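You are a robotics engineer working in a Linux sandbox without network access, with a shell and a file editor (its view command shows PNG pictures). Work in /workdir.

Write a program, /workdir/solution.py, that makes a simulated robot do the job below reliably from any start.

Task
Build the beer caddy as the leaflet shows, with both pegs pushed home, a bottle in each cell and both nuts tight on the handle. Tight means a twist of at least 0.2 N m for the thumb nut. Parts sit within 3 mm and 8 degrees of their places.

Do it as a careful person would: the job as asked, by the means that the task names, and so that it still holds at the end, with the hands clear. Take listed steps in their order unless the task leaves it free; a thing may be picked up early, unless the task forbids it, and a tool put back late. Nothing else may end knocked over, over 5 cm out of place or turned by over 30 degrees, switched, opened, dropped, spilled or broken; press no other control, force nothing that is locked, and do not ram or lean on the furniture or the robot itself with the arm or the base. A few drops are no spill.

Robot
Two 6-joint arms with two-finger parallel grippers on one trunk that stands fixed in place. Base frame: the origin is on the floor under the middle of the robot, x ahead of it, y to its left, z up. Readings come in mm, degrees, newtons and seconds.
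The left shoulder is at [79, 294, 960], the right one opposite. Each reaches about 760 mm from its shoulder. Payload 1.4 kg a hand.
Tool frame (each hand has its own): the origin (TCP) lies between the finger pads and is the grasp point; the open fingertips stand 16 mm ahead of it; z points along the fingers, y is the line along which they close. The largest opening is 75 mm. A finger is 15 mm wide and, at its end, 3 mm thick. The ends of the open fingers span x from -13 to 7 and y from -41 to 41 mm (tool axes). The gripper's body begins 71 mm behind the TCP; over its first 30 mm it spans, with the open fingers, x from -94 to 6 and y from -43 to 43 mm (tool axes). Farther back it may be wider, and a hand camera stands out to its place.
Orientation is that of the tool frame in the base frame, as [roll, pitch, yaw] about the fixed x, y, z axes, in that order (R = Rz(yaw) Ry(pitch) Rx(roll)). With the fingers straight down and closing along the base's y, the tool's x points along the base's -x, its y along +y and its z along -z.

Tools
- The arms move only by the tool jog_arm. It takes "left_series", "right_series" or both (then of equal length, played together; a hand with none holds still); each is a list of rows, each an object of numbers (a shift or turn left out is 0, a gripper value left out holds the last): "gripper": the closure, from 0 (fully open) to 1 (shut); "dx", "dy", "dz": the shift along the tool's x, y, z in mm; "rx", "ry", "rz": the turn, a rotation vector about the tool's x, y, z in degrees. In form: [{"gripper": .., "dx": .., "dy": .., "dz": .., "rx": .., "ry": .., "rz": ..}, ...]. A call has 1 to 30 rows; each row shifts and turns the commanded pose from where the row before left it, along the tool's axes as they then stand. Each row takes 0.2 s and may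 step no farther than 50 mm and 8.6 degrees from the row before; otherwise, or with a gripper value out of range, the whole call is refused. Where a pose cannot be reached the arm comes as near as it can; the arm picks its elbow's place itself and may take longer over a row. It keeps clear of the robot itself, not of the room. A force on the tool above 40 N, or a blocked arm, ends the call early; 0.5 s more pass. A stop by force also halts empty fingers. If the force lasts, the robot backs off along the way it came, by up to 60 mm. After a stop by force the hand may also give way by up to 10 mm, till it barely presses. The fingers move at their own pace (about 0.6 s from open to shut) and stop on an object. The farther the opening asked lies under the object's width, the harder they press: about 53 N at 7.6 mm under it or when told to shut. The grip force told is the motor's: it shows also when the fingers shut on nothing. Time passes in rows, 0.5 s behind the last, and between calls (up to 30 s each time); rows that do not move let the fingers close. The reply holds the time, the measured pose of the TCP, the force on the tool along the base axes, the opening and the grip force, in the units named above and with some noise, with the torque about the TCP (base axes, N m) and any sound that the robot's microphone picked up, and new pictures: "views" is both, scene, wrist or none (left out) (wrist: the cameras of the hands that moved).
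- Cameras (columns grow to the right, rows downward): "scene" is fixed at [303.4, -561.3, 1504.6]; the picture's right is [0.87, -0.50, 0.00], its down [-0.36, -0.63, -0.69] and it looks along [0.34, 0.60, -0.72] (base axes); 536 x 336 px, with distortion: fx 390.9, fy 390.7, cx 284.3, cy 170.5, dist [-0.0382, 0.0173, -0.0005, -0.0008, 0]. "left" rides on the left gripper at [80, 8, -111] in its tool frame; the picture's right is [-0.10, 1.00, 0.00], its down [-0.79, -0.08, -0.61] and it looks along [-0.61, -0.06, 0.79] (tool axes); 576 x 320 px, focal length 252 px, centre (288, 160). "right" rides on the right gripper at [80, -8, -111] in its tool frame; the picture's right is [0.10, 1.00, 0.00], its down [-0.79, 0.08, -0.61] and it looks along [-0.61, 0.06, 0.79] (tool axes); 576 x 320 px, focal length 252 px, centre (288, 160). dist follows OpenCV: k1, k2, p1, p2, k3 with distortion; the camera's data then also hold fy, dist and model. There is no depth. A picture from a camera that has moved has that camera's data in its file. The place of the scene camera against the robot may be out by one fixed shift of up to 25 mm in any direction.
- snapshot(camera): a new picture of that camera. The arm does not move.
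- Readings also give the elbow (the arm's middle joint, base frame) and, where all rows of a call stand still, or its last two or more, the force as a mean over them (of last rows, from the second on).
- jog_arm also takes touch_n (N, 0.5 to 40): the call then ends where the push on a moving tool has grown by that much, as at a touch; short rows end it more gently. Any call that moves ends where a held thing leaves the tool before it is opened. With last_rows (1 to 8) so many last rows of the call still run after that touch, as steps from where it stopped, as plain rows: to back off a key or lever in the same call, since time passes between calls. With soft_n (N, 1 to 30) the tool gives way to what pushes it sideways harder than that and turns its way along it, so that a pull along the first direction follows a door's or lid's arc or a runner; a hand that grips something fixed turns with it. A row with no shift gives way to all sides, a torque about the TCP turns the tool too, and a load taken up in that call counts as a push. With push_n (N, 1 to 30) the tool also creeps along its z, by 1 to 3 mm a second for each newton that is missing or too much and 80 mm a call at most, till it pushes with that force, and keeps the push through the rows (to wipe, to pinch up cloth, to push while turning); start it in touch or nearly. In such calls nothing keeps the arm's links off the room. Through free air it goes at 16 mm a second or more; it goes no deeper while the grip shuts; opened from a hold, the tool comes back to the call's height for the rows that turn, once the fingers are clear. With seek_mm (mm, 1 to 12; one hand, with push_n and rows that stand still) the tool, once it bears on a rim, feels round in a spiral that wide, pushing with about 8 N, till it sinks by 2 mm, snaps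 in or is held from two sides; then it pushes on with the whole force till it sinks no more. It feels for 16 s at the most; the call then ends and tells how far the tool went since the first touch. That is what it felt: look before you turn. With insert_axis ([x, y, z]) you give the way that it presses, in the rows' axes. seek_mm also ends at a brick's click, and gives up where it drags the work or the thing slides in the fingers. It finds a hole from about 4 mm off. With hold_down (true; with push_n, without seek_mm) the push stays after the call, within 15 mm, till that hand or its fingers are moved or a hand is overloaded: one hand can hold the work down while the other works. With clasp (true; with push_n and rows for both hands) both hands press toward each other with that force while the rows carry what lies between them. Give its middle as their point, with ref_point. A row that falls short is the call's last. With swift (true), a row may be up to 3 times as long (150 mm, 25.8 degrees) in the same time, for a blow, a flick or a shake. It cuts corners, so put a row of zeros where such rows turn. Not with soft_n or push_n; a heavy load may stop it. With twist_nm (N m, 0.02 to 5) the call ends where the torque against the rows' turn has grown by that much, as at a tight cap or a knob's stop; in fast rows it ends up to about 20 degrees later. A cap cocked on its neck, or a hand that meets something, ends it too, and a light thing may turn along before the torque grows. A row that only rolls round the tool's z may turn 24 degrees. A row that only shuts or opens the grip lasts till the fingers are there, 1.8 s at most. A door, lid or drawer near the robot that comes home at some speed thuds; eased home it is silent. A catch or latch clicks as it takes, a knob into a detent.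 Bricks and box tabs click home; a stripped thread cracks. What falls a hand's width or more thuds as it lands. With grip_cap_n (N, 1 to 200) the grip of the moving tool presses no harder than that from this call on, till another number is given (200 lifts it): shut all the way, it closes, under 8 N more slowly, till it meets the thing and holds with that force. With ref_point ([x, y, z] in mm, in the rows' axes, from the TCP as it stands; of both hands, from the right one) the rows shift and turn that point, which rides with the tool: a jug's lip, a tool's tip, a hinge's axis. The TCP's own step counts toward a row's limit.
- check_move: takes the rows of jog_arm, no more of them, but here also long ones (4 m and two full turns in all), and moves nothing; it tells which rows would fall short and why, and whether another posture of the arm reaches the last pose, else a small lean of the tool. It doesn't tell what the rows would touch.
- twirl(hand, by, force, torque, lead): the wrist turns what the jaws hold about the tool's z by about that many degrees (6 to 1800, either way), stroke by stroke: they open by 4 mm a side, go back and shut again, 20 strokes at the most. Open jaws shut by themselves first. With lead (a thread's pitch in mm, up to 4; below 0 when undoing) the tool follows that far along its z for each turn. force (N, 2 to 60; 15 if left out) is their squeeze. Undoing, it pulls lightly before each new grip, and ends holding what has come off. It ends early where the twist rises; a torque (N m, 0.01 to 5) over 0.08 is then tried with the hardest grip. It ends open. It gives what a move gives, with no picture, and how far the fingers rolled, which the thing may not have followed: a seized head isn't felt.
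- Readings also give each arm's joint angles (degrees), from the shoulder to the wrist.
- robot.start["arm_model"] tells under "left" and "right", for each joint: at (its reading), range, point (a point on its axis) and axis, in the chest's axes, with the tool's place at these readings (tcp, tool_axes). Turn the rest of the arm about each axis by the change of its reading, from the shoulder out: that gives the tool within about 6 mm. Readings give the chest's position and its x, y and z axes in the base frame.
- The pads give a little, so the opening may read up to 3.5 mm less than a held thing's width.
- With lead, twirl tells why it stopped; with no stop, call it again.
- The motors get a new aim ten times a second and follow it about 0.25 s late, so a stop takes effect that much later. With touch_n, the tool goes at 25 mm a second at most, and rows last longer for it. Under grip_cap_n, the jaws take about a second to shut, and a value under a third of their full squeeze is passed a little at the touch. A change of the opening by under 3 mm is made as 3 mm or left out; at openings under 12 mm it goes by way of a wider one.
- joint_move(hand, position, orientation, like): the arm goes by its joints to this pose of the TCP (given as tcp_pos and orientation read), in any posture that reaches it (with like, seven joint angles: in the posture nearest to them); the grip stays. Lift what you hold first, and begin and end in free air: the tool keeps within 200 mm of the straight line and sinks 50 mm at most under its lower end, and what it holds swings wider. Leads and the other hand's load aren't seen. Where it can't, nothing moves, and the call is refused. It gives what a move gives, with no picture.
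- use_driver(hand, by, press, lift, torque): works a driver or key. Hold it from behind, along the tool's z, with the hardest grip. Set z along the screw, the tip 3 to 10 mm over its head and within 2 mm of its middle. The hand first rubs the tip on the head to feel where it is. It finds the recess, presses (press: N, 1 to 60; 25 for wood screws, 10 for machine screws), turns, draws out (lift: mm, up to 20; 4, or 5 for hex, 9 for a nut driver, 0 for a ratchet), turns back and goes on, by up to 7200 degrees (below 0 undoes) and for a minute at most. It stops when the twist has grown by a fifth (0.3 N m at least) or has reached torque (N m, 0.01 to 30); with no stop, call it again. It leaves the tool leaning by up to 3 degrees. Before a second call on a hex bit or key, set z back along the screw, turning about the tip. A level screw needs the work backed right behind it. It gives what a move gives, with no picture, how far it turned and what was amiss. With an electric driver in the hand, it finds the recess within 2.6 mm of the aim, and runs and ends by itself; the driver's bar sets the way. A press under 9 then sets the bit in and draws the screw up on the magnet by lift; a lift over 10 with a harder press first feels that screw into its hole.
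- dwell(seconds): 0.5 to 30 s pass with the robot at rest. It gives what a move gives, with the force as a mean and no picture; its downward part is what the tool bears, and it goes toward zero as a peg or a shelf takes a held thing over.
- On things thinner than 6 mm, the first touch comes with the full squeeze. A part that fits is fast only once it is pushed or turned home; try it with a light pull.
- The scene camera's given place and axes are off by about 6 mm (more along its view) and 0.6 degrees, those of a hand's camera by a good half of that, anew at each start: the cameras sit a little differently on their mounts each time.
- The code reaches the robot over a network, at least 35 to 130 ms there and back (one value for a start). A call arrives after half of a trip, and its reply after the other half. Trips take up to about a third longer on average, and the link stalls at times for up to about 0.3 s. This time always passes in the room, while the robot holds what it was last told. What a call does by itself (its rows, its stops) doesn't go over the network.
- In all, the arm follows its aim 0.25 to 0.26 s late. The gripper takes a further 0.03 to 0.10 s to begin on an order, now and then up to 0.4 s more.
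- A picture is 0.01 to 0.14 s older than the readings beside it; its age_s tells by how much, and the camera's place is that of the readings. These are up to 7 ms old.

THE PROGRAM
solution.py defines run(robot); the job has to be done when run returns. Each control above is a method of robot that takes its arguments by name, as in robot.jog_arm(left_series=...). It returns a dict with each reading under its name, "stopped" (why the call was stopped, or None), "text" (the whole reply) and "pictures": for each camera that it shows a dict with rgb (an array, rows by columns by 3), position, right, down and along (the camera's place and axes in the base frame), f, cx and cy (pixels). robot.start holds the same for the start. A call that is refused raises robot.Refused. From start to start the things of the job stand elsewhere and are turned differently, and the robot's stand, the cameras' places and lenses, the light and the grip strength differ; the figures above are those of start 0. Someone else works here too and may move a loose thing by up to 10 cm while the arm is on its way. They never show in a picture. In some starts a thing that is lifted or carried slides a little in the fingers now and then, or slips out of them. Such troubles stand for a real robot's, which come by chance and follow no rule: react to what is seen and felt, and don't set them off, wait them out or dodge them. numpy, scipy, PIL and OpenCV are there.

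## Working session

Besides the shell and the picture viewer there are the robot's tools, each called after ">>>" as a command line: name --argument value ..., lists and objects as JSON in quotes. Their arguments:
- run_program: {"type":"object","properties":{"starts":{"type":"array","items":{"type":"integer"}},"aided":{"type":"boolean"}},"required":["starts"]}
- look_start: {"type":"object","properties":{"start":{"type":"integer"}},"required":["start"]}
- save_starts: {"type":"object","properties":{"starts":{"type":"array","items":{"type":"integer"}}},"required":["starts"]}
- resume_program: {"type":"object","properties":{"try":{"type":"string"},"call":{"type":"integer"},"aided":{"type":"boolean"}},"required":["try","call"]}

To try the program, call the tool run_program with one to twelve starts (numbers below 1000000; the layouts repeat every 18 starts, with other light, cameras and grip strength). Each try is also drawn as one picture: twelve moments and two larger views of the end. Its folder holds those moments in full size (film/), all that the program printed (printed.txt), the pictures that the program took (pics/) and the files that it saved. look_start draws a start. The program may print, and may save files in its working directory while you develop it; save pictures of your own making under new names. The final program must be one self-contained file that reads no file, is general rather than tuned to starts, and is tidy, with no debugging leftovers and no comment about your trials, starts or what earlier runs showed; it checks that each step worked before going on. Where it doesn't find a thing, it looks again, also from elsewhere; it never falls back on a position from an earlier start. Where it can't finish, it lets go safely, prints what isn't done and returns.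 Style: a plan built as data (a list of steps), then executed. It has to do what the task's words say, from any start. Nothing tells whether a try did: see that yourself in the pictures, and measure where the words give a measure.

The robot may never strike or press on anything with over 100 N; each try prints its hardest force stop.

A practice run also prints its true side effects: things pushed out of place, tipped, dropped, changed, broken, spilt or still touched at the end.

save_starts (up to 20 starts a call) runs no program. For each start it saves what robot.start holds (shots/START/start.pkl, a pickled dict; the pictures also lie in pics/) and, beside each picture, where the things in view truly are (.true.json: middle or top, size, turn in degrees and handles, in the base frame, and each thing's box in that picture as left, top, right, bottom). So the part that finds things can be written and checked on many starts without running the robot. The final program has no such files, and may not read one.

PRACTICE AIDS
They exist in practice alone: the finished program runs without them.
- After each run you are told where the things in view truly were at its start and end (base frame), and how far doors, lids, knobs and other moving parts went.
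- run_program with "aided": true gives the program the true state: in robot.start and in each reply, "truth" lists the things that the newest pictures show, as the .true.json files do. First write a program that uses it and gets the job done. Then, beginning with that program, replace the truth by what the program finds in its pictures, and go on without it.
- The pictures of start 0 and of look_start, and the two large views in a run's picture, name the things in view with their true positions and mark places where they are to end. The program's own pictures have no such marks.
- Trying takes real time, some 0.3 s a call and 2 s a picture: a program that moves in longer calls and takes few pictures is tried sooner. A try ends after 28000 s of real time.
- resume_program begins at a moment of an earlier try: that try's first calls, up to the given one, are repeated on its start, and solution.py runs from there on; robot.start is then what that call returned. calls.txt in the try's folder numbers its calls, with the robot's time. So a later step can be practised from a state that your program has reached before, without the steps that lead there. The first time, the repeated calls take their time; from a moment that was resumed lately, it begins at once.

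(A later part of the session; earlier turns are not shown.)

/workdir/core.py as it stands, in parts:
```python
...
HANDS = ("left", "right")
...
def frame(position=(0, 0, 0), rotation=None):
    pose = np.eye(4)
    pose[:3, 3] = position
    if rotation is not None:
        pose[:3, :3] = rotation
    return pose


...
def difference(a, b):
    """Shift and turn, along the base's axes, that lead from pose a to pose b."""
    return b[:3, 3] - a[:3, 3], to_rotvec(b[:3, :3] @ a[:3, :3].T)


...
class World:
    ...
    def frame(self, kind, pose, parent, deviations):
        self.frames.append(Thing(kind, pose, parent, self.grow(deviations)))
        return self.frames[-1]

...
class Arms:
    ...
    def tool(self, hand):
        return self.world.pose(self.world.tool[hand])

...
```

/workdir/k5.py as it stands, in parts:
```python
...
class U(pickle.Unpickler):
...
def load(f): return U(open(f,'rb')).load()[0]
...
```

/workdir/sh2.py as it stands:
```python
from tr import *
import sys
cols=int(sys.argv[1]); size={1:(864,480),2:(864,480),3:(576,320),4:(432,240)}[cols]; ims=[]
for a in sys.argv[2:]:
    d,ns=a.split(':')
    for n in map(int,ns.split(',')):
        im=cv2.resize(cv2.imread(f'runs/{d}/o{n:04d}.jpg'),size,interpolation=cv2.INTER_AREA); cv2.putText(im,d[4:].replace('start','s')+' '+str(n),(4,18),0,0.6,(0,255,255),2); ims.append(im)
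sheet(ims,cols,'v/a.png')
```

```bash
cd /workdir && cat src/p4_world.py src/p5_finding.py
```

```text
# ---------------------------------------------------------------- what is known, and how well

FLEX = np.array([1.3, 1.3, 1.3, 0.25, 0.25, 0.25])
EXACT = np.zeros(6)


def spread(x, y=None, z=0.1, tilt=0.1, yaw=0.1):
    return np.array([x, x if y is None else y, z, tilt, tilt, yaw])


def carried(jacobian, lever):
    """The errors of a frame's origin, taken to a point that is fixed to the frame."""
    return np.vstack([jacobian[:3] + np.radians(np.cross(jacobian[3:].T, lever)).T, jacobian[3:]])


def camera_mount(hand):
    place = np.array([80.0, 8.0 * side_of(hand), -111.5])
    along = unit([0, 0, -7.9] - place)
    right = unit(np.cross(along, UP))
    return frame(place, np.c_[right, np.cross(along, right), along])


class Thing:
    """A body or frame; its pose is kept relative to its parent (a thing, a hand's name or None)."""

    misses = 0  # views in a row that have not shown it where it should be
    found_from = None  # the camera's place when it was found, until a view from elsewhere has borne that out
    seat = None  # its place on the caddy, once it has been put there
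    berth = None  # while it is held: the parent, pose and seat of the rack or seat that it came from or goes to

    def __init__(self, kind, pose, parent, slot):
        self.kind, self.pose, self.parent, self.slot = kind, pose, parent, slot

    @property
    def shape(self):
        return SHAPES[self.kind]


class World:
    """A Kalman filter over the arms' hidden errors and the poses of all things."""

    def __init__(self):
        self.cov = np.zeros((0, 0))
        self.random = np.random.default_rng(1)
        self.frames, self.things = [], []
        self.bench = None
        self.margin = 4.0  # mm that a hand at work keeps from other things
        self.joints, self.opening, self.offsets, self.offset_slot = {}, {}, {}, {}
        self.flex, self.tool, self.camera, self.fingers = {}, {}, {}, {}
        for hand in HANDS:
            self.offsets[hand], self.offset_slot[hand] = np.zeros(6), self.grow([1.2, 1.5, 1.5, 2, 2, 2])
            self.flex[hand] = self.frame("flex", frame(), hand, FLEX)
            self.tool[hand] = self.frame("tool", frame(), self.flex[hand], spread(2.5, z=2.5, tilt=1.5, yaw=1.5))
            self.camera[hand] = self.frame("camera", camera_mount(hand), self.tool[hand],
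                                           spread(2.8, z=3.2, tilt=0.35, yaw=0.35))
            self.fingers[hand] = [self.frame(kind, frame(), self.tool[hand], EXACT) for kind in ("finger +", "finger -")]

    def grow(self, deviations):
        self.cov = np.pad(self.cov, (0, 6))
        self.cov[-6:, -6:] = np.diag(np.square(deviations))
        return slice(len(self.cov) - 6, len(self.cov))

    def frame(self, kind, pose, parent, deviations):
        self.frames.append(Thing(kind, pose, parent, self.grow(deviations)))
        return self.frames[-1]

    def add(self, kind, pose, deviations, parent=None):
        self.things.append(self.frame(kind, pose, parent, deviations))
        return self.things[-1]

    def all(self, kind):
        return [thing for thing in self.things if thing.kind == kind]

    def held(self, hand):
        return next((thing for thing in self.things if thing.parent is self.tool[hand]), None)

    def snapshot(self):
        return (self.cov.copy(), dict(self.offsets), list(self.things), [(f, f.pose) for f in self.frames])

    def restore(self, snapshot):
        cov, offsets, things, frames = snapshot
        self.cov, self.offsets, self.things = cov.copy(), dict(offsets), list(things)
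        self.frames = [thing for thing, _ in frames]
        for thing, pose in frames:
            thing.pose = pose

    def pose(self, thing):
        if thing is None:
            return frame()
        if thing in HANDS:
            return tool_at(thing, self.joints[thing] + self.offsets[thing])
        return self.pose(thing.parent) @ thing.pose

    def locate(self, thing):
        """A thing's pose in the base frame, and how the state's errors shift and turn it."""
        jacobian = np.zeros((6, len(self.cov)))
        if thing is None:
            return frame(), jacobian
        if thing in HANDS:
            tool, places, axes = chain(thing, self.joints[thing] + self.offsets[thing])
            jacobian[:, self.offset_slot[thing]] = np.c_[np.radians(np.cross(axes, tool[:3, 3] - places)), axes].T
            return tool, jacobian
        parent, jacobian = self.locate(thing.parent)
        jacobian = carried(jacobian, parent[:3, :3] @ thing.pose[:3, 3])
        jacobian[:3, thing.slot.start:thing.slot.start + 3] += parent[:3, :3]
        jacobian[3:, thing.slot.start + 3:thing.slot.stop] += parent[:3, :3]
        return parent @ thing.pose, jacobian

    def relative(self, thing, base):
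        """How the state's errors move a thing against another one, along the base frame's axes."""
        (pose, own), (there, common) = self.locate(thing), self.locate(base)
        return own - carried(common, pose[:3, 3] - there[:3, 3])

    def doubt(self, thing, base, point):
        """Covariance of a thing's shift at a point, and of its turn, against another thing."""
        jacobian = carried(self.relative(thing, base), point - self.pose(thing)[:3, 3])
        return jacobian @ self.cov @ jacobian.T

    def correct(self, error):
        for hand in HANDS:
            self.offsets[hand] = self.offsets[hand] + error[self.offset_slot[hand]]
        for thing in self.frames:
            step = error[thing.slot]
            thing.pose = frame(thing.pose[:3, 3] + step[:3], from_rotvec(step[3:]) @ thing.pose[:3, :3])

    def loosen(self, thing, deviations, about=None):
        """Adds doubt to a thing's pose, in the given frame or else along the base's axes."""
        origin = self.pose(thing)[:3, 3]
        about = frame(origin) if about is None else about
        root = carried(np.kron(np.eye(2), about[:3, :3]) * deviations, origin - about[:3, 3])
        root = np.kron(np.eye(2), self.pose(thing.parent)[:3, :3].T) @ root
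        self.cov[thing.slot, thing.slot] += root @ root.T

    def tie(self, thing, jacobian):
        """Makes a thing's error follow from the state's errors as the jacobian tells."""
        rows = jacobian @ self.cov
        self.cov[thing.slot], self.cov[:, thing.slot] = rows, rows.T
        self.cov[thing.slot, thing.slot] = rows @ jacobian.T

    def attach(self, thing, parent):
        """From now on the thing moves with this parent."""
        jacobian, there = self.relative(thing, parent), self.pose(parent)
        thing.pose, thing.parent = inv(there) @ self.pose(thing), parent
        self.tie(thing, np.kron(np.eye(2), there[:3, :3].T) @ jacobian)

    def put(self, thing, parent, pose, deviations):
        """Forgets what was known of a thing; its doubt is given along the parent's axes."""
        thing.pose, thing.parent, thing.misses = pose, parent, 0
        self.cov[thing.slot], self.cov[:, thing.slot] = 0, 0
        self.cov[thing.slot, thing.slot] = np.diag(np.square(deviations))

    def read(self, reply):
        """Takes in the arms' readings; the further an arm went, the less is known of its flex."""
        for hand in HANDS:
            turn = Rotation.from_euler("xyz", reply[hand + "_orientation"], degrees=True).as_matrix()
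            joints = joints_for(hand, frame(reply[hand + "_tcp_pos"], turn))
            kept = np.exp(-norm(joints - self.joints.get(hand, joints)) / 90)
            self.joints[hand], self.opening[hand] = joints, reply[hand + "_gripper_width"]
            flex = self.flex[hand]
            flex.pose = between(frame(), flex.pose, kept)
            self.cov[flex.slot] *= kept
            self.cov[:, flex.slot] *= kept
            self.cov[flex.slot, flex.slot] += np.diag((1 - kept ** 2) * FLEX ** 2)
            for finger, way in zip(self.fingers[hand], (1, -1)):
                self.put(finger, self.tool[hand], frame((0, way * self.opening[hand] / 2, 0)), spread(0.15, 0.3, 0.15))

    def tool_for(self, hand, joints):
        """Where the tool truly is when the joints read so."""
        return tool_at(hand, joints + self.offsets[hand]) @ self.flex[hand].pose @ self.tool[hand].pose

    def joints_to(self, hand, tool):
        return joints_for(hand, tool @ inv(self.flex[hand].pose @ self.tool[hand].pose)) - self.offsets[hand]

    def arm_bodies(self, hand, joints, opening):
        """An arm as (shape, pose) bodies: two fingers, the hand, its camera and the links."""
        tool = self.tool_for(hand, joints)
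        bodies = [(shape, tool @ pose) for shape, pose in gripper_bodies(hand, opening)]
        _, places, axes = chain(hand, joints + self.offsets[hand])
        return bodies + [(SHAPES[kind], link_frame(start, end, axes[1]))
                         for start, end, kind in zip(places[1:4], places[2:5], ("link", "link", "wrist"))]

    def bodies(self, viewer):
        """All that a hand's camera may see, as things and as (shape, pose) bodies."""
        things = self.things + self.fingers["left"] + self.fingers["right"]
        bodies = [(thing.shape, self.pose(thing)) for thing in things]
        bodies.append((SHAPES[viewer + " hand"], self.pose(self.tool[viewer])))
        hand = other(viewer)
        return things, bodies + self.arm_bodies(hand, self.joints[hand], self.opening[hand])[2:]

    def fit(self, hand, view, group, least=0.45):
        """Matches a group of things to a view and learns from those that agree with it.

        Gives, for each thing in view, the agreement and the amount of outline that it rests on."""
        relative = np.vstack([self.relative(thing, self.camera[hand]) for thing in group])
        values, ways = np.linalg.eigh(relative @ self.cov @ relative.T)
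        ways, sizes = ways[:, values > 1e-5], np.sqrt(values[values > 1e-5])
        gain, root = self.cov @ relative.T @ (ways / sizes), (ways * sizes).reshape(len(group), 6, -1)
        before, error = self.snapshot(), np.zeros(len(sizes))
        for turn in range(3):
            things, bodies = self.bodies(hand)
            numbers = [things.index(thing) for thing in group]
            edges = Edges(view, self.pose(self.camera[hand]), bodies, numbers)
            if edges.weight.sum() < 2:
                self.restore(before)
                return {}
            effect = np.zeros((len(edges.body), len(sizes)))
            for number, block in zip(numbers, root):
                own = edges.body == number
                lever = edges.point[own] - bodies[number][1][:3, 3]
                effect[own] = np.c_[edges.pull[own], np.radians(np.cross(lever, edges.pull[own]))] @ block
            chosen, start = np.arange(len(effect)), -effect @ error
            reach = np.clip(3 * np.percentile(np.linalg.norm(effect, axis=1), 85), 4, 45)
            edges.measure(int(reach if turn == 0 else min(reach, 7)))
            if turn == 0:
                error = edges.search(chosen, start, effect, self.random)
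            error, _ = edges.settle(chosen, start, effect, error)
            expected = start + effect @ error
            self.restore(before)
            if np.percentile(np.abs(expected), 90) < 1.5 or turn == 2:
                break
            self.correct(gain @ error)
        scores, trusted = {}, np.zeros(len(effect), bool)
        for thing, number in zip(group, numbers):
            own = edges.body == number
            if edges.weight[own].sum() >= 2:
                scores[thing] = edges.agreement(own, expected[own]), float(edges.weight[own].sum())
                trusted |= own & (scores[thing][0] >= least)
        if trusted.any():
            effect = effect[trusted]
            error, weight = edges.settle(chosen[trusted], start[trusted], effect, error, (0.9, 0.7))
            left = np.linalg.inv(np.eye(len(error)) + (effect.T * weight) @ effect)
            self.correct(gain @ error)
            self.cov -= gain @ (np.eye(len(error)) - left) @ gain.T
            self.cov = (self.cov + self.cov.T) / 2
        return scores


# ---------------------------------------------------------------- finding and following things

# What is looked for: its colour, how many there are, the turns to try, and its members as
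# (kind, x, y, z, yaw). The parts that stand in racks are looked for together with their racks.
Sought = namedtuple("Sought", "material count yaws members")
SOUGHT = [
    Sought(GREEN, 1, range(-9, 10, 3), [
        ("slat rack", 0, 0, 0, 0), ("slat", -52, 0, 4, -90), ("slat", 0, 0, 4, -90),
        ("forked divider", 52, 0, 4, -90), ("board rack", 183, 20, 0, 0),
        ("end board", 183, -12, 4, 90), ("end board", 183, 52, 4, -90)]),
    Sought(PALE, 1, range(0, 180, 9), [("floor", 0, 0, 0, 0)]),
    Sought(BROWN, 1, range(-15, 16, 5), [("divider stand", 0, 0, 0, 0), ("notched divider", 0, 0, 4, 0)]),
    Sought(BRASS, 4, [0], [("bottle", 0, 0, 0, 0)]),
    Sought(BROWN, 1, range(0, 180, 6), [("handle", 0, 0, 0, 0)]),
    Sought(BROWN, 2, range(0, 360, 15), [("peg", 0, 0, 9, 0)]),
    Sought(BRASS, 2, [0], [("nut", 0, 0, 0, 0)]),
]
RACKS = ("slat rack", "board rack", "divider stand")
WORKTOP = np.array([(-112.0, -660.0), (385.0, 225.0)])  # corners, from the slat rack's middle
AHEAD = flat(390, 290, BENCH_Z)  # until that rack is found: puts the worktop squarely before the robot
ON_BENCH = spread(1, z=0.04, tilt=0.03, yaw=0.7)  # how a thing slides on the bench
SLID = np.array([1.5, 0.02, 1.5, 0.05, 2.0, 0.05])  # how it slides between the fingers, along the tool's axes


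def soft(values, width):
    return 0.5 + 0.5 * np.tanh(values / (2 * width))


def colour_maps(view, free):
    """For each material, how well each pixel's colour suits it, judged against the grey bench."""
    logs = np.log(cv2.GaussianBlur(view.rgb.astype(np.float32), (0, 0), 0.8) + 8)
    hues = np.stack([logs[..., 0] - logs[..., 2], logs[..., 1] - logs[..., 0]], axis=2)
    grey = free & (np.abs(hues[..., 0] - 0.07) < 0.2) & (np.abs(hues[..., 1] + 0.03) < 0.1)
    warm, green = np.moveaxis(hues - (np.median(hues[grey], axis=0) if grey.any() else 0), 2, 0)
    red, wood = -green - 0.39 * warm, soft(warm - 0.2, 0.04)
    glare = soft(logs[..., :2].min(2) - 5.42, 0.03) * soft(warm - 0.02, 0.02)
    greens = cv2.morphologyEx(soft(green - 0.09, 0.02), cv2.MORPH_CLOSE, np.ones((7, 7)))
    return {GREEN: greens,
            PALE: np.maximum(glare, wood * soft(0.03 - red, 0.012) * soft(0.75 - warm, 0.05)),
            BROWN: soft(warm - 0.36, 0.06) * soft(red + 0.003, 0.012) * soft(0.36 - red, 0.02),
            BRASS: np.maximum(glare, wood * soft(-0.04 - red, 0.015))}


def template(sought, random):
    """Points inside the pieces of the sought colour, and a fence of points round them."""
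    pieces = [apply(flat(*place), piece.corners) for kind, *place in sought.members
              for piece in SHAPES[kind].solids if piece.material == sought.material]
    inside = np.vstack([random.dirichlet(np.full(len(corners), 1.5 / len(corners)), 48 // len(pieces)) @ corners
                        for corners in pieces])
    corners = np.vstack(pieces)
    swollen = (corners[:, None, :2] + ring(6.0, 8)).reshape(-1, 2)
    hull = swollen[ConvexHull(swollen).vertices]
    hull = np.vstack([hull, hull[:1]])
    run = np.r_[0, np.cumsum(np.linalg.norm(np.diff(hull, axis=0), axis=1))]
    fence = np.c_[tuple(np.interp(np.arange(24) * run[-1] / 24, run, column) for column in hull.T)]
    return np.vstack([inside, lift(fence, 2, corners[:, 2].min()), lift(fence, 2, corners[:, 2].max())])


def colour_guesses(world, view, camera, sought, colour, hits):
    """Poses on the bench at which the sought thing's colour fills its outline, with scores, best first."""
    points = template(sought, world.random)
    inside = points[:-48]
    middle = inside[np.linalg.norm(inside - inside.mean(0), axis=1).argmin()]
    known = (hits.owner >= 0) & (hits.material == sought.material)
    rows, columns = np.nonzero((colour > 0.6) & ~known)
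    rays = view.rays(np.c_[columns, rows]) @ camera[:3, :3].T
    rays = rays[rays[:, 2] < -0.1]
    places = camera[:2, 3] + rays[:, :2] * (BENCH_Z + middle[2] - camera[2, 3]) / rays[:, 2:]
    low, high = ((170, -480), (870, 520)) if world.bench is None else world.bench[:2, 3] + WORKTOP + [(0, 0), (15, 0)]
    places = np.unique(np.round(places[((places > low) & (places < high)).all(1)] / 3) * 3, axis=0)
    places = world.random.permutation(places)[:30000 // max(len(sought.yaws), 10)]
    to_camera = inv(camera).astype(np.float32)

    def score(places, yaw):
        local = (points - [*middle[:2], 0]) @ (to_camera[:3, :3] @ rot("z", yaw)).T
        seen = (apply(to_camera, lift(places, 2, BENCH_Z))[:, None] + local).astype(np.float32)
        pixels = view.project(seen)
        column, row = np.moveaxis(np.clip(np.rint(pixels), 0, view.size - 1).astype(int), 2, 0)
        hidden = ~view.holds(pixels, 0) | known[row, column]
        hidden |= (hits.owner[row, column] >= 0) & (hits.depth[row, column] < seen[..., 2])
        values = colour[row, column]
        filled = np.where(hidden, 0.3, values)[:, :-48].mean(1)
        fence = np.where(hidden, 0.2, values)[:, -48:].reshape(len(places), 2, 24).min(1).mean(1)
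        return filled - 1.5 * fence

    if not len(places):
        return
    scores = np.array([score(places, yaw) for yaw in sought.yaws])
    while scores.max() > 0.4:
        turn, best = np.unravel_index(scores.argmax(), scores.shape)
        near = places[best] + world.random.normal(size=(150, 2)) * 3
        yaws = [sought.yaws[turn] + step for step in ((-6, -3, 0, 3, 6) if len(sought.yaws) > 1 else (0,))]
        fine = np.array([score(near, yaw) for yaw in yaws])
        step, nearest = np.unravel_index(fine.argmax(), fine.shape)
        yield flat(*near[nearest], BENCH_Z, yaws[step]) @ frame((-middle[0], -middle[1], 0)), fine.max()
        alike = np.abs(wrap(np.array(sought.yaws) - sought.yaws[turn], 180)) < 40
        scores[np.ix_(alike, np.linalg.norm(places - places[best], axis=1) < 30)] = 0


def try_guess(world, hand, view, sought, pose, colour_score):
    """Keeps a guess if the picture shows the edges of such a thing there."""
    before = world.snapshot()
    (kind, *place), *others = sought.members
    group = [world.add(kind, pose @ flat(*place), EXACT)]
    camera, errors = world.locate(world.camera[hand])
    ray = pose[:3, 3] - camera[:3, 3]
    errors = carried(errors, ray)
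    errors[:3] -= np.outer(ray / ray[2], errors[2])
    errors[3:5] = 0
    world.tie(group[0], errors)
    world.loosen(group[0], ON_BENCH * [6, 6, 1, 1, 1, 0 if len(sought.yaws) == 1 else 7])
    for kind, *place in others:
        doubt = spread(3, z=0.04, tilt=0.03, yaw=0.5) if kind in RACKS else spread(1, tilt=0.4, yaw=0.4)
        group.append(world.add(kind, flat(*place), doubt, group[0]))
    scores = np.array([(0, 0), *world.fit(hand, view, group).values()])
    there = world.pose(group[0])[:2, 3]
    crowded = any(thing.parent is None and thing not in group and norm(thing.pose[:2, 3] - there) < 20
                  for thing in world.things)
    agreement, outline = scores.T
    if (crowded or outline.sum() < 5 or (agreement[outline > 25] < 0.4).any()
            or np.average(agreement, weights=outline) < 0.76 - 0.25 * colour_score):
        world.restore(before)
        return False
    if group[0].kind == "slat rack":
        world.bench = world.pose(group[0])
    elif group[0].kind != "floor":
        group[0].found_from = camera[:3, 3]
    return True


def missing(world):
    return [sought for sought in SOUGHT if len(world.all(sought.members[-1][0])) < sought.count]


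def doubtful(world):
    return [thing for thing in world.things if thing.found_from is not None]


def find_missing(world, hand, view):
    """Looks through a view for all that has not been found yet or has been lost."""
    hits = None
    for sought in missing(world):
        for _ in range(sought.count):
            camera = world.pose(world.camera[hand])
            if hits is None:
                grid = np.mgrid[1:view.size[1]:3, 1:view.size[0]:3]
                coarse = cast(view, camera, world.bodies(hand)[1], grid[::-1].reshape(2, -1).T.astype(float))
                fine = np.ix_(np.arange(view.size[1]) // 3, np.arange(view.size[0]) // 3)
                hits = Hits(*(column.reshape(grid[0].shape)[fine] for column in coarse[:3]), None, None)
                colours = colour_maps(view, hits.material == GREY)
            guesses = colour_guesses(world, view, camera, sought, colours[sought.material], hits)
            if not any(try_guess(world, hand, view, sought, *guess) for guess in itertools.islice(guesses, 4)):
                break
            hits = None
            if sought not in missing(world):
                break


def is_loose(thing):
    return thing.parent is None and thing.kind not in RACKS and thing.kind != "floor"


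def members(world, root):
    return [root] + [thing for thing in world.things if thing.parent is root]


def root_of(world, thing):
    """The thing on the bench, or in a hand, that carries this one."""
    return root_of(world, thing.parent) if thing.parent in world.things else thing


def mean_score(scores, things):
    """The mean agreement of some things, and the amount of their outline."""
    agreement, outline = np.array([(0, 1e-6)] + [scores[thing] for thing in things if thing in scores]).T
    return np.average(agreement, weights=outline), outline.sum()


def unsettle(world, root, mm):
    """Allows that a thing has slid by so much, on the bench or between the fingers."""
    if root.parent is None:
        world.loosen(root, ON_BENCH * [mm, mm, 1, 1, 1, mm])
    else:
        world.loosen(root, SLID * mm / 2, world.pose(root.parent))


def fit_widely(world, hand, view, group, flex=0.0):
    """Fits a group; what agrees badly is tried again with more doubt, and the better fit is kept.

    flex is the share of that doubt that also falls on the camera's own place."""
    before, families = world.snapshot(), {}
    for thing in group:
        families.setdefault(root_of(world, thing), []).append(thing)
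    scores = world.fit(hand, view, group)
    for mm in (4, 12):
        poor = [root for root, family in families.items()
                for agreement, outline in [mean_score(scores, family)] if agreement < 0.58 and outline > 8]
        if not poor:
            break
        best, doubted = world.snapshot(), sum((families[root] for root in poor), [])
        world.restore(before)
        world.loosen(world.flex[hand], FLEX * mm * flex)
        for root in poor:
            unsettle(world, root, mm)
        wider = world.fit(hand, view, group)
        if (mean_score(wider, doubted)[0] > max(mean_score(scores, doubted)[0] + 0.1, 0.5)
                and mean_score(wider, group)[0] > mean_score(scores, group)[0]):
            scores = wider
        else:
            world.restore(best)
    return scores


def refind(world, hand, view, root):
    """Tries places all round for a thing that a view does not show where it was; gives the scores at the best one."""
    family, before, found = members(world, root), world.snapshot(), [(0.0, {}, world.snapshot())]
    for offset in np.vstack([ring(25, 6), ring(52, 12), ring(82, 18)]):
        root.pose = shifted(root.pose, (*offset, 0))
        unsettle(world, root, 9)
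        scores = world.fit(hand, view, family)
        agreement, outline = mean_score(scores, family)
        found.append(((agreement - 0.58) * (outline > 20) * outline, scores, world.snapshot()))
        world.restore(before)
    _, scores, best = max(found, key=lambda entry: entry[0])
    world.restore(best)
    return scores


def absorb(world, hand, view, watched=()):
    """Learns what a view shows; gives the agreement and the outline seen for each thing in it."""
    if world.held(hand) is None and world.opening[hand] > 15:
        world.fit(hand, view, world.fingers[hand], 0.6)
    steady = [thing for thing in world.things if thing not in watched and not is_loose(thing)]
    scores = fit_widely(world, hand, view, steady, 0.17) if steady else {}
    for floor in world.all("floor"):
        agreement, outline = mean_score(scores, members(world, floor))
        if agreement < 0.3 and outline > 15 and members(world, floor)[1:]:
            scores |= refind(world, hand, view, floor)
    for thing in list(watched) + [thing for thing in world.things if is_loose(thing) and thing not in watched]:
        scores.update(world.fit(hand, view, [thing]) if thing.seat else fit_widely(world, hand, view, [thing]))
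    for root in [thing for thing in world.things if thing.parent is None]:
        family = members(world, root)
        agreement, outline = mean_score(scores, family)
        if agreement > 0.5:
            root.misses = 0
            if root in doubtful(world) and outline > 6 and norm(world.pose(world.camera[hand])[:3, 3] - root.found_from) > 80:
                root.found_from = None
        elif agreement < 0.33 and outline > 6:
            root.misses += 2 if agreement < 0.15 and outline > 40 else 1
        as_found = any([kind for kind, *_ in sought.members] == [thing.kind for thing in family] for sought in SOUGHT)
        if root.misses >= 2 and as_found:
            world.things = [thing for thing in world.things if thing not in family]
    find_missing(world, hand, view)
    world.bench = world.pose(world.all("slat rack")[0]) if world.all("slat rack") else None
    return scores
```

```bash
cd /workdir && python sh2.py 2 043_start45:2,4,6,14,20,22; cp v/a.png v/b.png; cat k5.py; ls runs/043_start45 | head -20; ls runs/043_start45/pics | head -8
```

```text
import sys,pickle,time,numpy as np
import core
from core import *
np.set_printoptions(precision=1,suppress=True,linewidth=200)
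class U(pickle.Unpickler):
    def persistent_load(s,p): return SHAPES[p[1]] if p[0]=='S' else None if p[0]=='R' else getattr(core,p[1])
def load(f): return U(open(f,'rb')).load()[0]
if __name__=='__main__':
    b=load('runs/041_start19/s0097.pkl'); w=b.world; F=w.pose(b.floor); print(F[:3,3],yaw_of(F))
    for m in (4,1):
      w.margin=m
      for p in w.all('peg'):
        print(m,'peg',w.pose(p)[:3,3],yaw_of(w.pose(p)),within_grasp(w,p),within_grasp(w,p,F))
        for h in HANDS:
            print('  ',h,[(round(x.cost,1),[t.kind for t in x.take.blockers]) for x in takes_of(gripper_room(w,h,'peg',ignore=[p]),p,w.pose(p))])
      print([(x.hand,round(x.cost,1),[t.kind for t in x.give.blockers]) for x in moves_to(w,PEG_SEATS[0],F,[None],ignore=w.all('peg'))])
calls.pkl
calls.txt
film
film.png
log.txt
o0000.jpg
o0002.jpg
o0004.jpg
o0006.jpg
o0008.jpg
o0010.jpg
o0012.jpg
o0014.jpg
o0016.jpg
o0018.jpg
o0020.jpg
o0022.jpg
o0024.jpg
o0026.jpg
o0028.jpg
000_left.json
000_left.png
000_right.json
000_right.png
000_scene.json
000_scene.png
003_left.json
003_left.png
```

View /workdir/v/b.png

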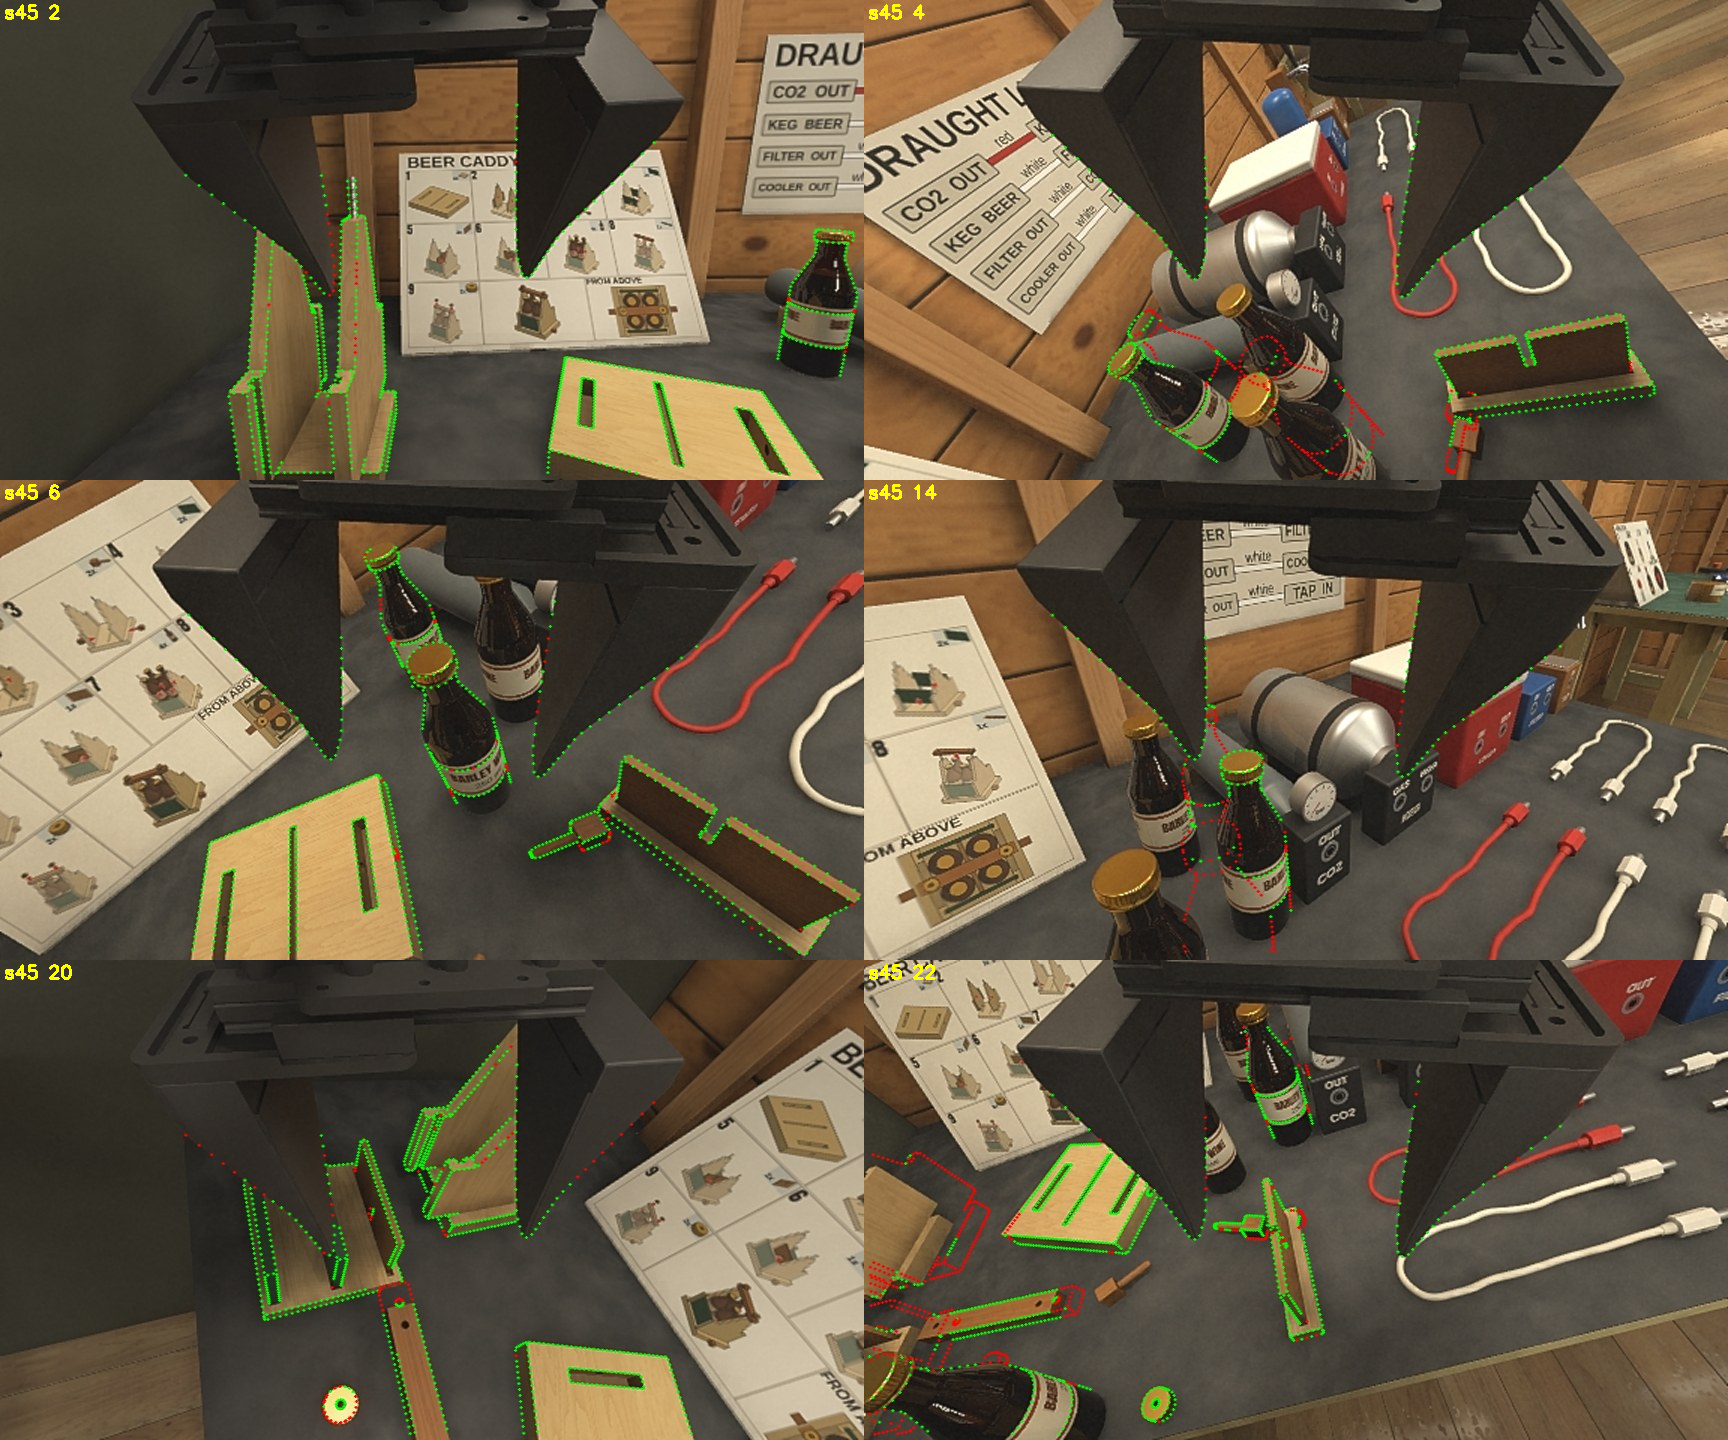

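```bash
cd /workdir && cat > c1.py <<'E'
from k5 import *
import glob
np.set_printoptions(precision=1,suppress=True,linewidth=200)
for f in sorted(glob.glob(f'runs/{sys.argv[1]}/w*.pkl'))[:int(sys.argv[2])]+sorted(glob.glob(f'runs/{sys.argv[1]}/w*.pkl'))[-1:]:
    w,hand,rgb,fo,watched=U(open(f,'rb')).load()
    print(f[-8:-4],hand[0],*[(w.offsets[h],np.r_[difference(frame(),w.tool[h].pose)]) for h in HANDS].__repr__().replace('array','').replace(' ','').split())
E
OMP_NUM_THREADS=1 python c1.py 043_start45 24; OMP_NUM_THREADS=1 python c1.py 043_start37 3;  python sh2.py 2 043_start45:0,6; sed -n 1,110p src/p9_bench.py
```

```text
0000 l [(([0.,0.,0.,0.,0.,0.]),([0.,0.,0.,0.,0.,0.])),(([0.,0.,0.,0.,0.,0.]),([0.,0.,0.,0.,0.,0.]))]
0002 l [(([2.1,-0.3,0.1,0.9,-1.3,-0.5]),([0.,-1.4,-0.3,-1.,0.7,0.7])),(([0.9,1.,1.2,1.,-1.2,2.3]),([-0.5,1.4,0.4,0.7,0.8,0.9]))]
0004 r [(([1.2,0.6,-0.,1.6,-2.3,-1.8]),([-0.2,-1.6,-1.7,-1.5,-0.7,1.4])),(([0.9,0.8,1.7,1.9,-1.2,2.9]),([-0.1,1.7,0.4,0.8,0.7,1.1]))]
0006 r [(([1.,0.7,-0.1,1.6,-2.5,-1.7]),([-0.3,-2.,-1.8,-1.7,-0.8,1.5])),(([0.7,-0.8,1.1,3.3,1.1,3.]),([-0.3,2.7,-0.3,-0.7,-0.2,0.9]))]
0008 l [(([1.6,1.,-0.5,1.5,-2.6,-1.7]),([-0.1,-2.3,-1.6,-1.9,-0.8,1.5])),(([1.8,0.1,0.2,3.8,2.,4.1]),([2.6,3.9,-0.1,-0.9,-0.6,1.4]))]
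0010 l [(([1.6,-0.2,0.9,0.9,-2.2,-2.2]),([0.9,0.2,-2.,-1.4,-0.1,1.1])),(([2.4,-0.3,1.,3.6,2.1,4.6]),([3.6,4.5,-1.3,-1.,-0.8,1.5]))]
0012 l [(([1.5,-0.4,1.1,1.2,-1.4,-1.9]),([-0.,-0.4,-2.,-0.7,-0.1,1.2])),(([2.6,-0.2,0.9,3.7,2.2,5.1]),([4.3,5.6,-1.,-1.1,-0.8,1.3]))]
0014 r [(([1.5,-0.3,1.,1.4,-1.4,-2.]),([0.,-0.1,-2.1,-0.5,-0.2,1.3])),(([2.6,-0.2,0.9,3.8,2.2,5.1]),([4.3,5.7,-1.,-1.1,-0.8,1.3]))]
0016 r [(([1.6,-0.2,0.9,1.4,-1.4,-2.]),([0.,-0.2,-2.1,-0.5,-0.2,1.3])),(([2.8,-0.2,0.7,4.,2.3,5.2]),([2.9,5.6,-1.,-1.1,-0.8,1.5]))]
0018 l [(([1.6,-0.2,0.9,1.4,-1.4,-2.]),([-0.,-0.2,-2.1,-0.6,-0.2,1.3])),(([2.8,-0.2,0.7,4.,2.3,5.3]),([2.9,5.9,-0.7,-1.1,-0.8,1.3]))]
0020 l [(([1.6,-0.4,1.,1.3,-1.1,-2.]),([1.2,0.9,-1.8,-0.2,-0.1,1.2])),(([2.9,-0.3,0.9,3.9,2.3,5.4]),([3.1,6.1,-0.9,-1.1,-0.8,1.3]))]
0022 r [(([1.5,-0.8,1.5,1.4,-1.1,-1.9]),([0.8,0.2,-1.5,-0.1,-0.1,1.4])),(([3.1,-0.4,1.2,3.9,2.4,5.5]),([3.4,6.1,-1.3,-1.1,-0.9,1.4]))]
0024 l [(([1.5,-0.8,1.5,1.3,-1.1,-1.8]),([0.9,-0.,-1.6,-0.1,-0.1,1.4])),(([3.2,0.4,-0.5,4.8,2.7,5.5]),([3.1,3.8,-1.8,-1.,-0.6,1.5]))]
0026 r [(([1.5,-0.9,1.7,1.3,-1.1,-1.9]),([0.9,0.1,-2.2,-0.1,-0.1,1.3])),(([3.3,0.3,-0.4,4.8,2.7,5.5]),([3.2,3.9,-1.8,-1.,-0.7,1.5]))]
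0028 r [(([1.6,-0.8,1.6,1.3,-1.1,-1.8]),([1.1,-0.1,-2.1,-0.1,-0.1,1.3])),(([3.2,0.1,-0.,4.4,2.7,5.3]),([2.3,4.4,-1.,-0.8,-0.3,1.3]))]
0030 l [(([1.6,-0.7,1.5,1.3,-1.1,-1.7]),([1.2,-0.4,-2.,-0.2,-0.1,1.4])),(([3.2,0.5,-0.7,4.5,2.8,5.8]),([3.2,5.2,-0.9,-0.9,-0.4,1.]))]
0033 l [(([1.5,-0.7,1.5,1.4,-0.8,-1.5]),([1.3,-0.9,-1.7,0.3,-0.1,1.8])),(([3.3,0.5,-0.6,4.5,2.8,6.]),([3.5,5.5,-0.9,-0.8,-0.4,0.9]))]
0035 r [(([1.4,-0.7,1.5,1.4,-0.8,-1.5]),([1.2,-0.7,-1.8,0.3,-0.1,1.7])),(([3.3,0.5,-0.6,4.5,2.8,5.9]),([3.5,5.4,-0.9,-0.9,-0.4,0.9]))]
0037 l [(([1.4,-0.6,1.4,1.4,-0.8,-1.5]),([1.2,-0.7,-1.8,0.3,-0.1,1.7])),(([3.2,0.5,-0.6,4.4,2.8,5.9]),([4.1,5.4,-1.,-0.7,-0.3,0.9]))]
0039 r [(([1.5,-0.6,1.4,1.4,-0.8,-1.5]),([1.3,-0.5,-1.7,0.3,-0.1,1.7])),(([3.2,0.5,-0.7,4.5,2.8,5.3]),([4.3,4.9,-1.,-0.8,-0.3,1.3]))]
0041 r [(([1.5,-0.7,1.5,1.4,-0.8,-1.5]),([1.2,-0.4,-1.8,0.3,-0.1,1.8])),(([3.1,0.2,-0.4,4.5,2.9,5.1]),([5.1,5.2,-0.9,-0.8,-0.3,1.5]))]
0043 r [(([1.4,-0.5,1.3,1.4,-0.8,-1.6]),([1.1,-0.3,-1.9,0.3,-0.1,1.8])),(([3.2,0.2,-0.4,4.3,2.8,5.3]),([4.5,6.6,-1.,-0.7,-0.3,1.5]))]
0045 r [(([1.4,-0.5,1.2,1.4,-0.8,-1.6]),([1.1,-0.4,-1.8,0.3,-0.1,1.8])),(([3.2,0.4,-0.5,4.4,2.9,5.1]),([3.7,6.2,-1.1,-0.7,-0.3,1.6]))]
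0048 l [(([1.3,-0.5,1.2,1.4,-0.8,-1.6]),([1.1,-0.4,-1.9,0.3,-0.1,1.8])),(([3.3,0.5,-0.7,4.4,2.9,5.8]),([4.2,5.3,-1.1,-0.6,-0.3,0.9]))]
0783 r [(([0.8,-0.4,0.8,2.1,-1.,-1.8]),([4.6,0.7,-0.6,-0.1,-0.4,1.8])),(([2.1,0.,0.3,3.2,3.3,5.3]),([2.6,1.6,-1.4,-0.4,-0.2,0.5]))]
0000 l [(([0.,0.,0.,0.,0.,0.]),([0.,0.,0.,0.,0.,0.])),(([0.,0.,0.,0.,0.,0.]),([0.,0.,0.,0.,0.,0.]))]
0002 l [(([-0.,-0.2,-0.2,-0.8,0.2,0.]),([-0.,0.,0.2,-0.1,-0.4,-0.])),(([-0.,0.4,0.4,0.6,-1.6,-0.]),([-0.,-0.,0.,-1.,0.,-0.]))]
0004 l [(([-0.1,0.,-0.4,-0.6,0.7,0.1]),([-0.8,0.8,-0.4,0.4,-0.6,-0.3])),(([-0.1,0.3,0.4,0.8,-0.9,-1.4]),([0.3,-0.6,-0.,-1.3,-0.1,-0.6]))]
1372 r [(([1.5,0.,-0.2,-1.1,0.5,1.4]),([0.4,0.8,-1.2,0.1,-0.1,1.3])),(([-1.8,0.5,-0.1,2.3,-0.8,-3.4]),([0.6,-0.1,-0.6,0.,-0.3,-2.1]))]


# ---------------------------------------------------------------- work on the bench

GRIPPED = np.array([1.2, 0.25, 1.2, 0.4, 1.2, 0.4])  # doubt about a part in the fingers, along the tool's axes
# Points over the worktop that a search has to see: just above it, and as high as a bottle's cap.
GRID = np.mgrid[WORKTOP[0, 0] + 15:WORKTOP[1, 0]:28, WORKTOP[0, 1]:WORKTOP[1, 1]:28, 12:166:150].reshape(3, -1).T


class Bench:
    """Finds, takes, moves and sets down things."""

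    def __init__(self, robot):
        self.arms = Arms(robot)
        self.world = self.arms.world
        self.unseen, self.vain_looks = np.ones(len(GRID)), 0
        self.site, self.reserved, self.uses = None, [], {}
        views = {hand: View(robot.start["pictures"][hand]) for hand in HANDS}
        for hand in HANDS:
            self.look(hand, view=views[hand])
        find_missing(self.world, "left", views["left"])

    @property
    def floor(self):
        return self.world.all("floor")[0]

    def check_grip(self, hand):
        """Tells whether a hand has lost what it held; over its rack or seat, a part mostly falls back into that."""
        world, thing = self.world, self.world.held(hand)
        if thing is None or holds(thing.kind, world.opening[hand]):
            return False
        parent, pose, seat = thing.berth
        if parent and norm((world.pose(parent) @ pose - world.pose(thing))[:2, 3]) < 20:
            world.put(thing, parent, pose, spread(1, z=1, tilt=0.7, yaw=0.7))
            thing.seat = seat
        else:
            self.lose(thing)
        self.release(hand, thing.kind)
        return True

    def look(self, hand, watched=(), view=None):
        world = self.world
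        if any([self.check_grip(holder) for holder in HANDS]):
            raise Changed("a part has slipped out of the fingers")
        scores = absorb(world, hand, view or self.arms.picture(hand), watched)
        if watched and any(floor.misses >= 4 for floor in world.all("floor")):
            raise Changed("the caddy is not where it was")
        if world.bench is not None:
            camera, points = world.pose(world.camera[hand]), apply(world.bench, GRID)
            nearness = np.minimum(300 / np.linalg.norm(points - camera[:3, 3], axis=1), 1) ** 2
            self.unseen *= 1 - 0.8 * nearness * Outlook(world, hand).shown(camera, points)
        return scores

    def go_to_any(self, hand, choices):
        """Goes to the first of some sets of joint angles to which there is a way; tells whether there was one."""
        for joints in choices[:16:5]:
            with contextlib.suppress(NoWay):
                self.arms.travel(hand, joints)
                return True
        return False

    def view_from(self, hand, choices, watched=()):
        return self.look(hand, watched) if self.go_to_any(hand, choices) else {}

    def face(self, thing, eye=None):
        """Takes a hand to where it sees a thing well, by default the nearest free one; gives that hand."""
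        world, point = self.world, apply(self.world.pose(thing), thing.shape.corners.mean(0))
        eye = eye or min(HANDS, key=lambda hand: (bool(world.held(hand)), norm(point - arm_base(hand))))
        self.go_to_any(eye, Outlook(world, eye).on_pair(thing, [self.floor], point, np.array([1, 1, 1, 0.3, 0.3, 0])))
        return eye

    def rest(self, hand):
        pose = frame((265, 320 * side_of(hand), 1050), pointing(-25 * side_of(hand), 18))
        joints = self.world.joints_to(hand, pose)
        if norm(joints - self.world.joints[hand]) > 8 and not self.world.held(hand):
            self.arms.travel(hand, joints)
            self.look(hand)

    def make_room(self, hand):
        """Takes the other arm out of the way; if this one hems it in, this one goes first."""
        try:
            self.rest(other(hand))
        except NoWay:
            self.arms.withdraw(hand)
            self.rest(hand)
            self.rest(other(hand))

    def reach(self, hand, tools, opening=None):
        """Takes the tool to the first of some poses, with the other arm clear of them all."""
        world = self.world
        joints = [world.joints_to(hand, tool) for tool in tools]
        space = Room(world, hand, opening)
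        passed = [*np.linspace(world.joints[hand], joints[0], 8), *joints]
        if min(space.gaps(angles)[space.other_arm].min() for angles in passed) < 30:
            self.make_room(hand)
        try:
            self.arms.travel(hand, joints[0], opening)
        except NoWay:
            self.make_room(hand)
            self.arms.travel(hand, joints[0], opening)

    def search(self, kinds):
        """Takes one more look for things of these kinds, at what has been seen least."""
        world = self.world
        points, known = apply(AHEAD if world.bench is None else world.bench, GRID), len(world.things)
        wanted = self.unseen * np.where(GRID[:, 2] > 100, "bottle" in kinds, kinds != ["bottle"])
        free = [hand for hand in HANDS if not world.held(hand)]
        weights = {hand: wanted * soft(side_of(hand) * points[:, 1] + 60, 50) for hand in free}
        hand = max(free, key=lambda hand: weights[hand].sum() * world.random.uniform(0.6, 1))
        self.unseen **= 0.75
```

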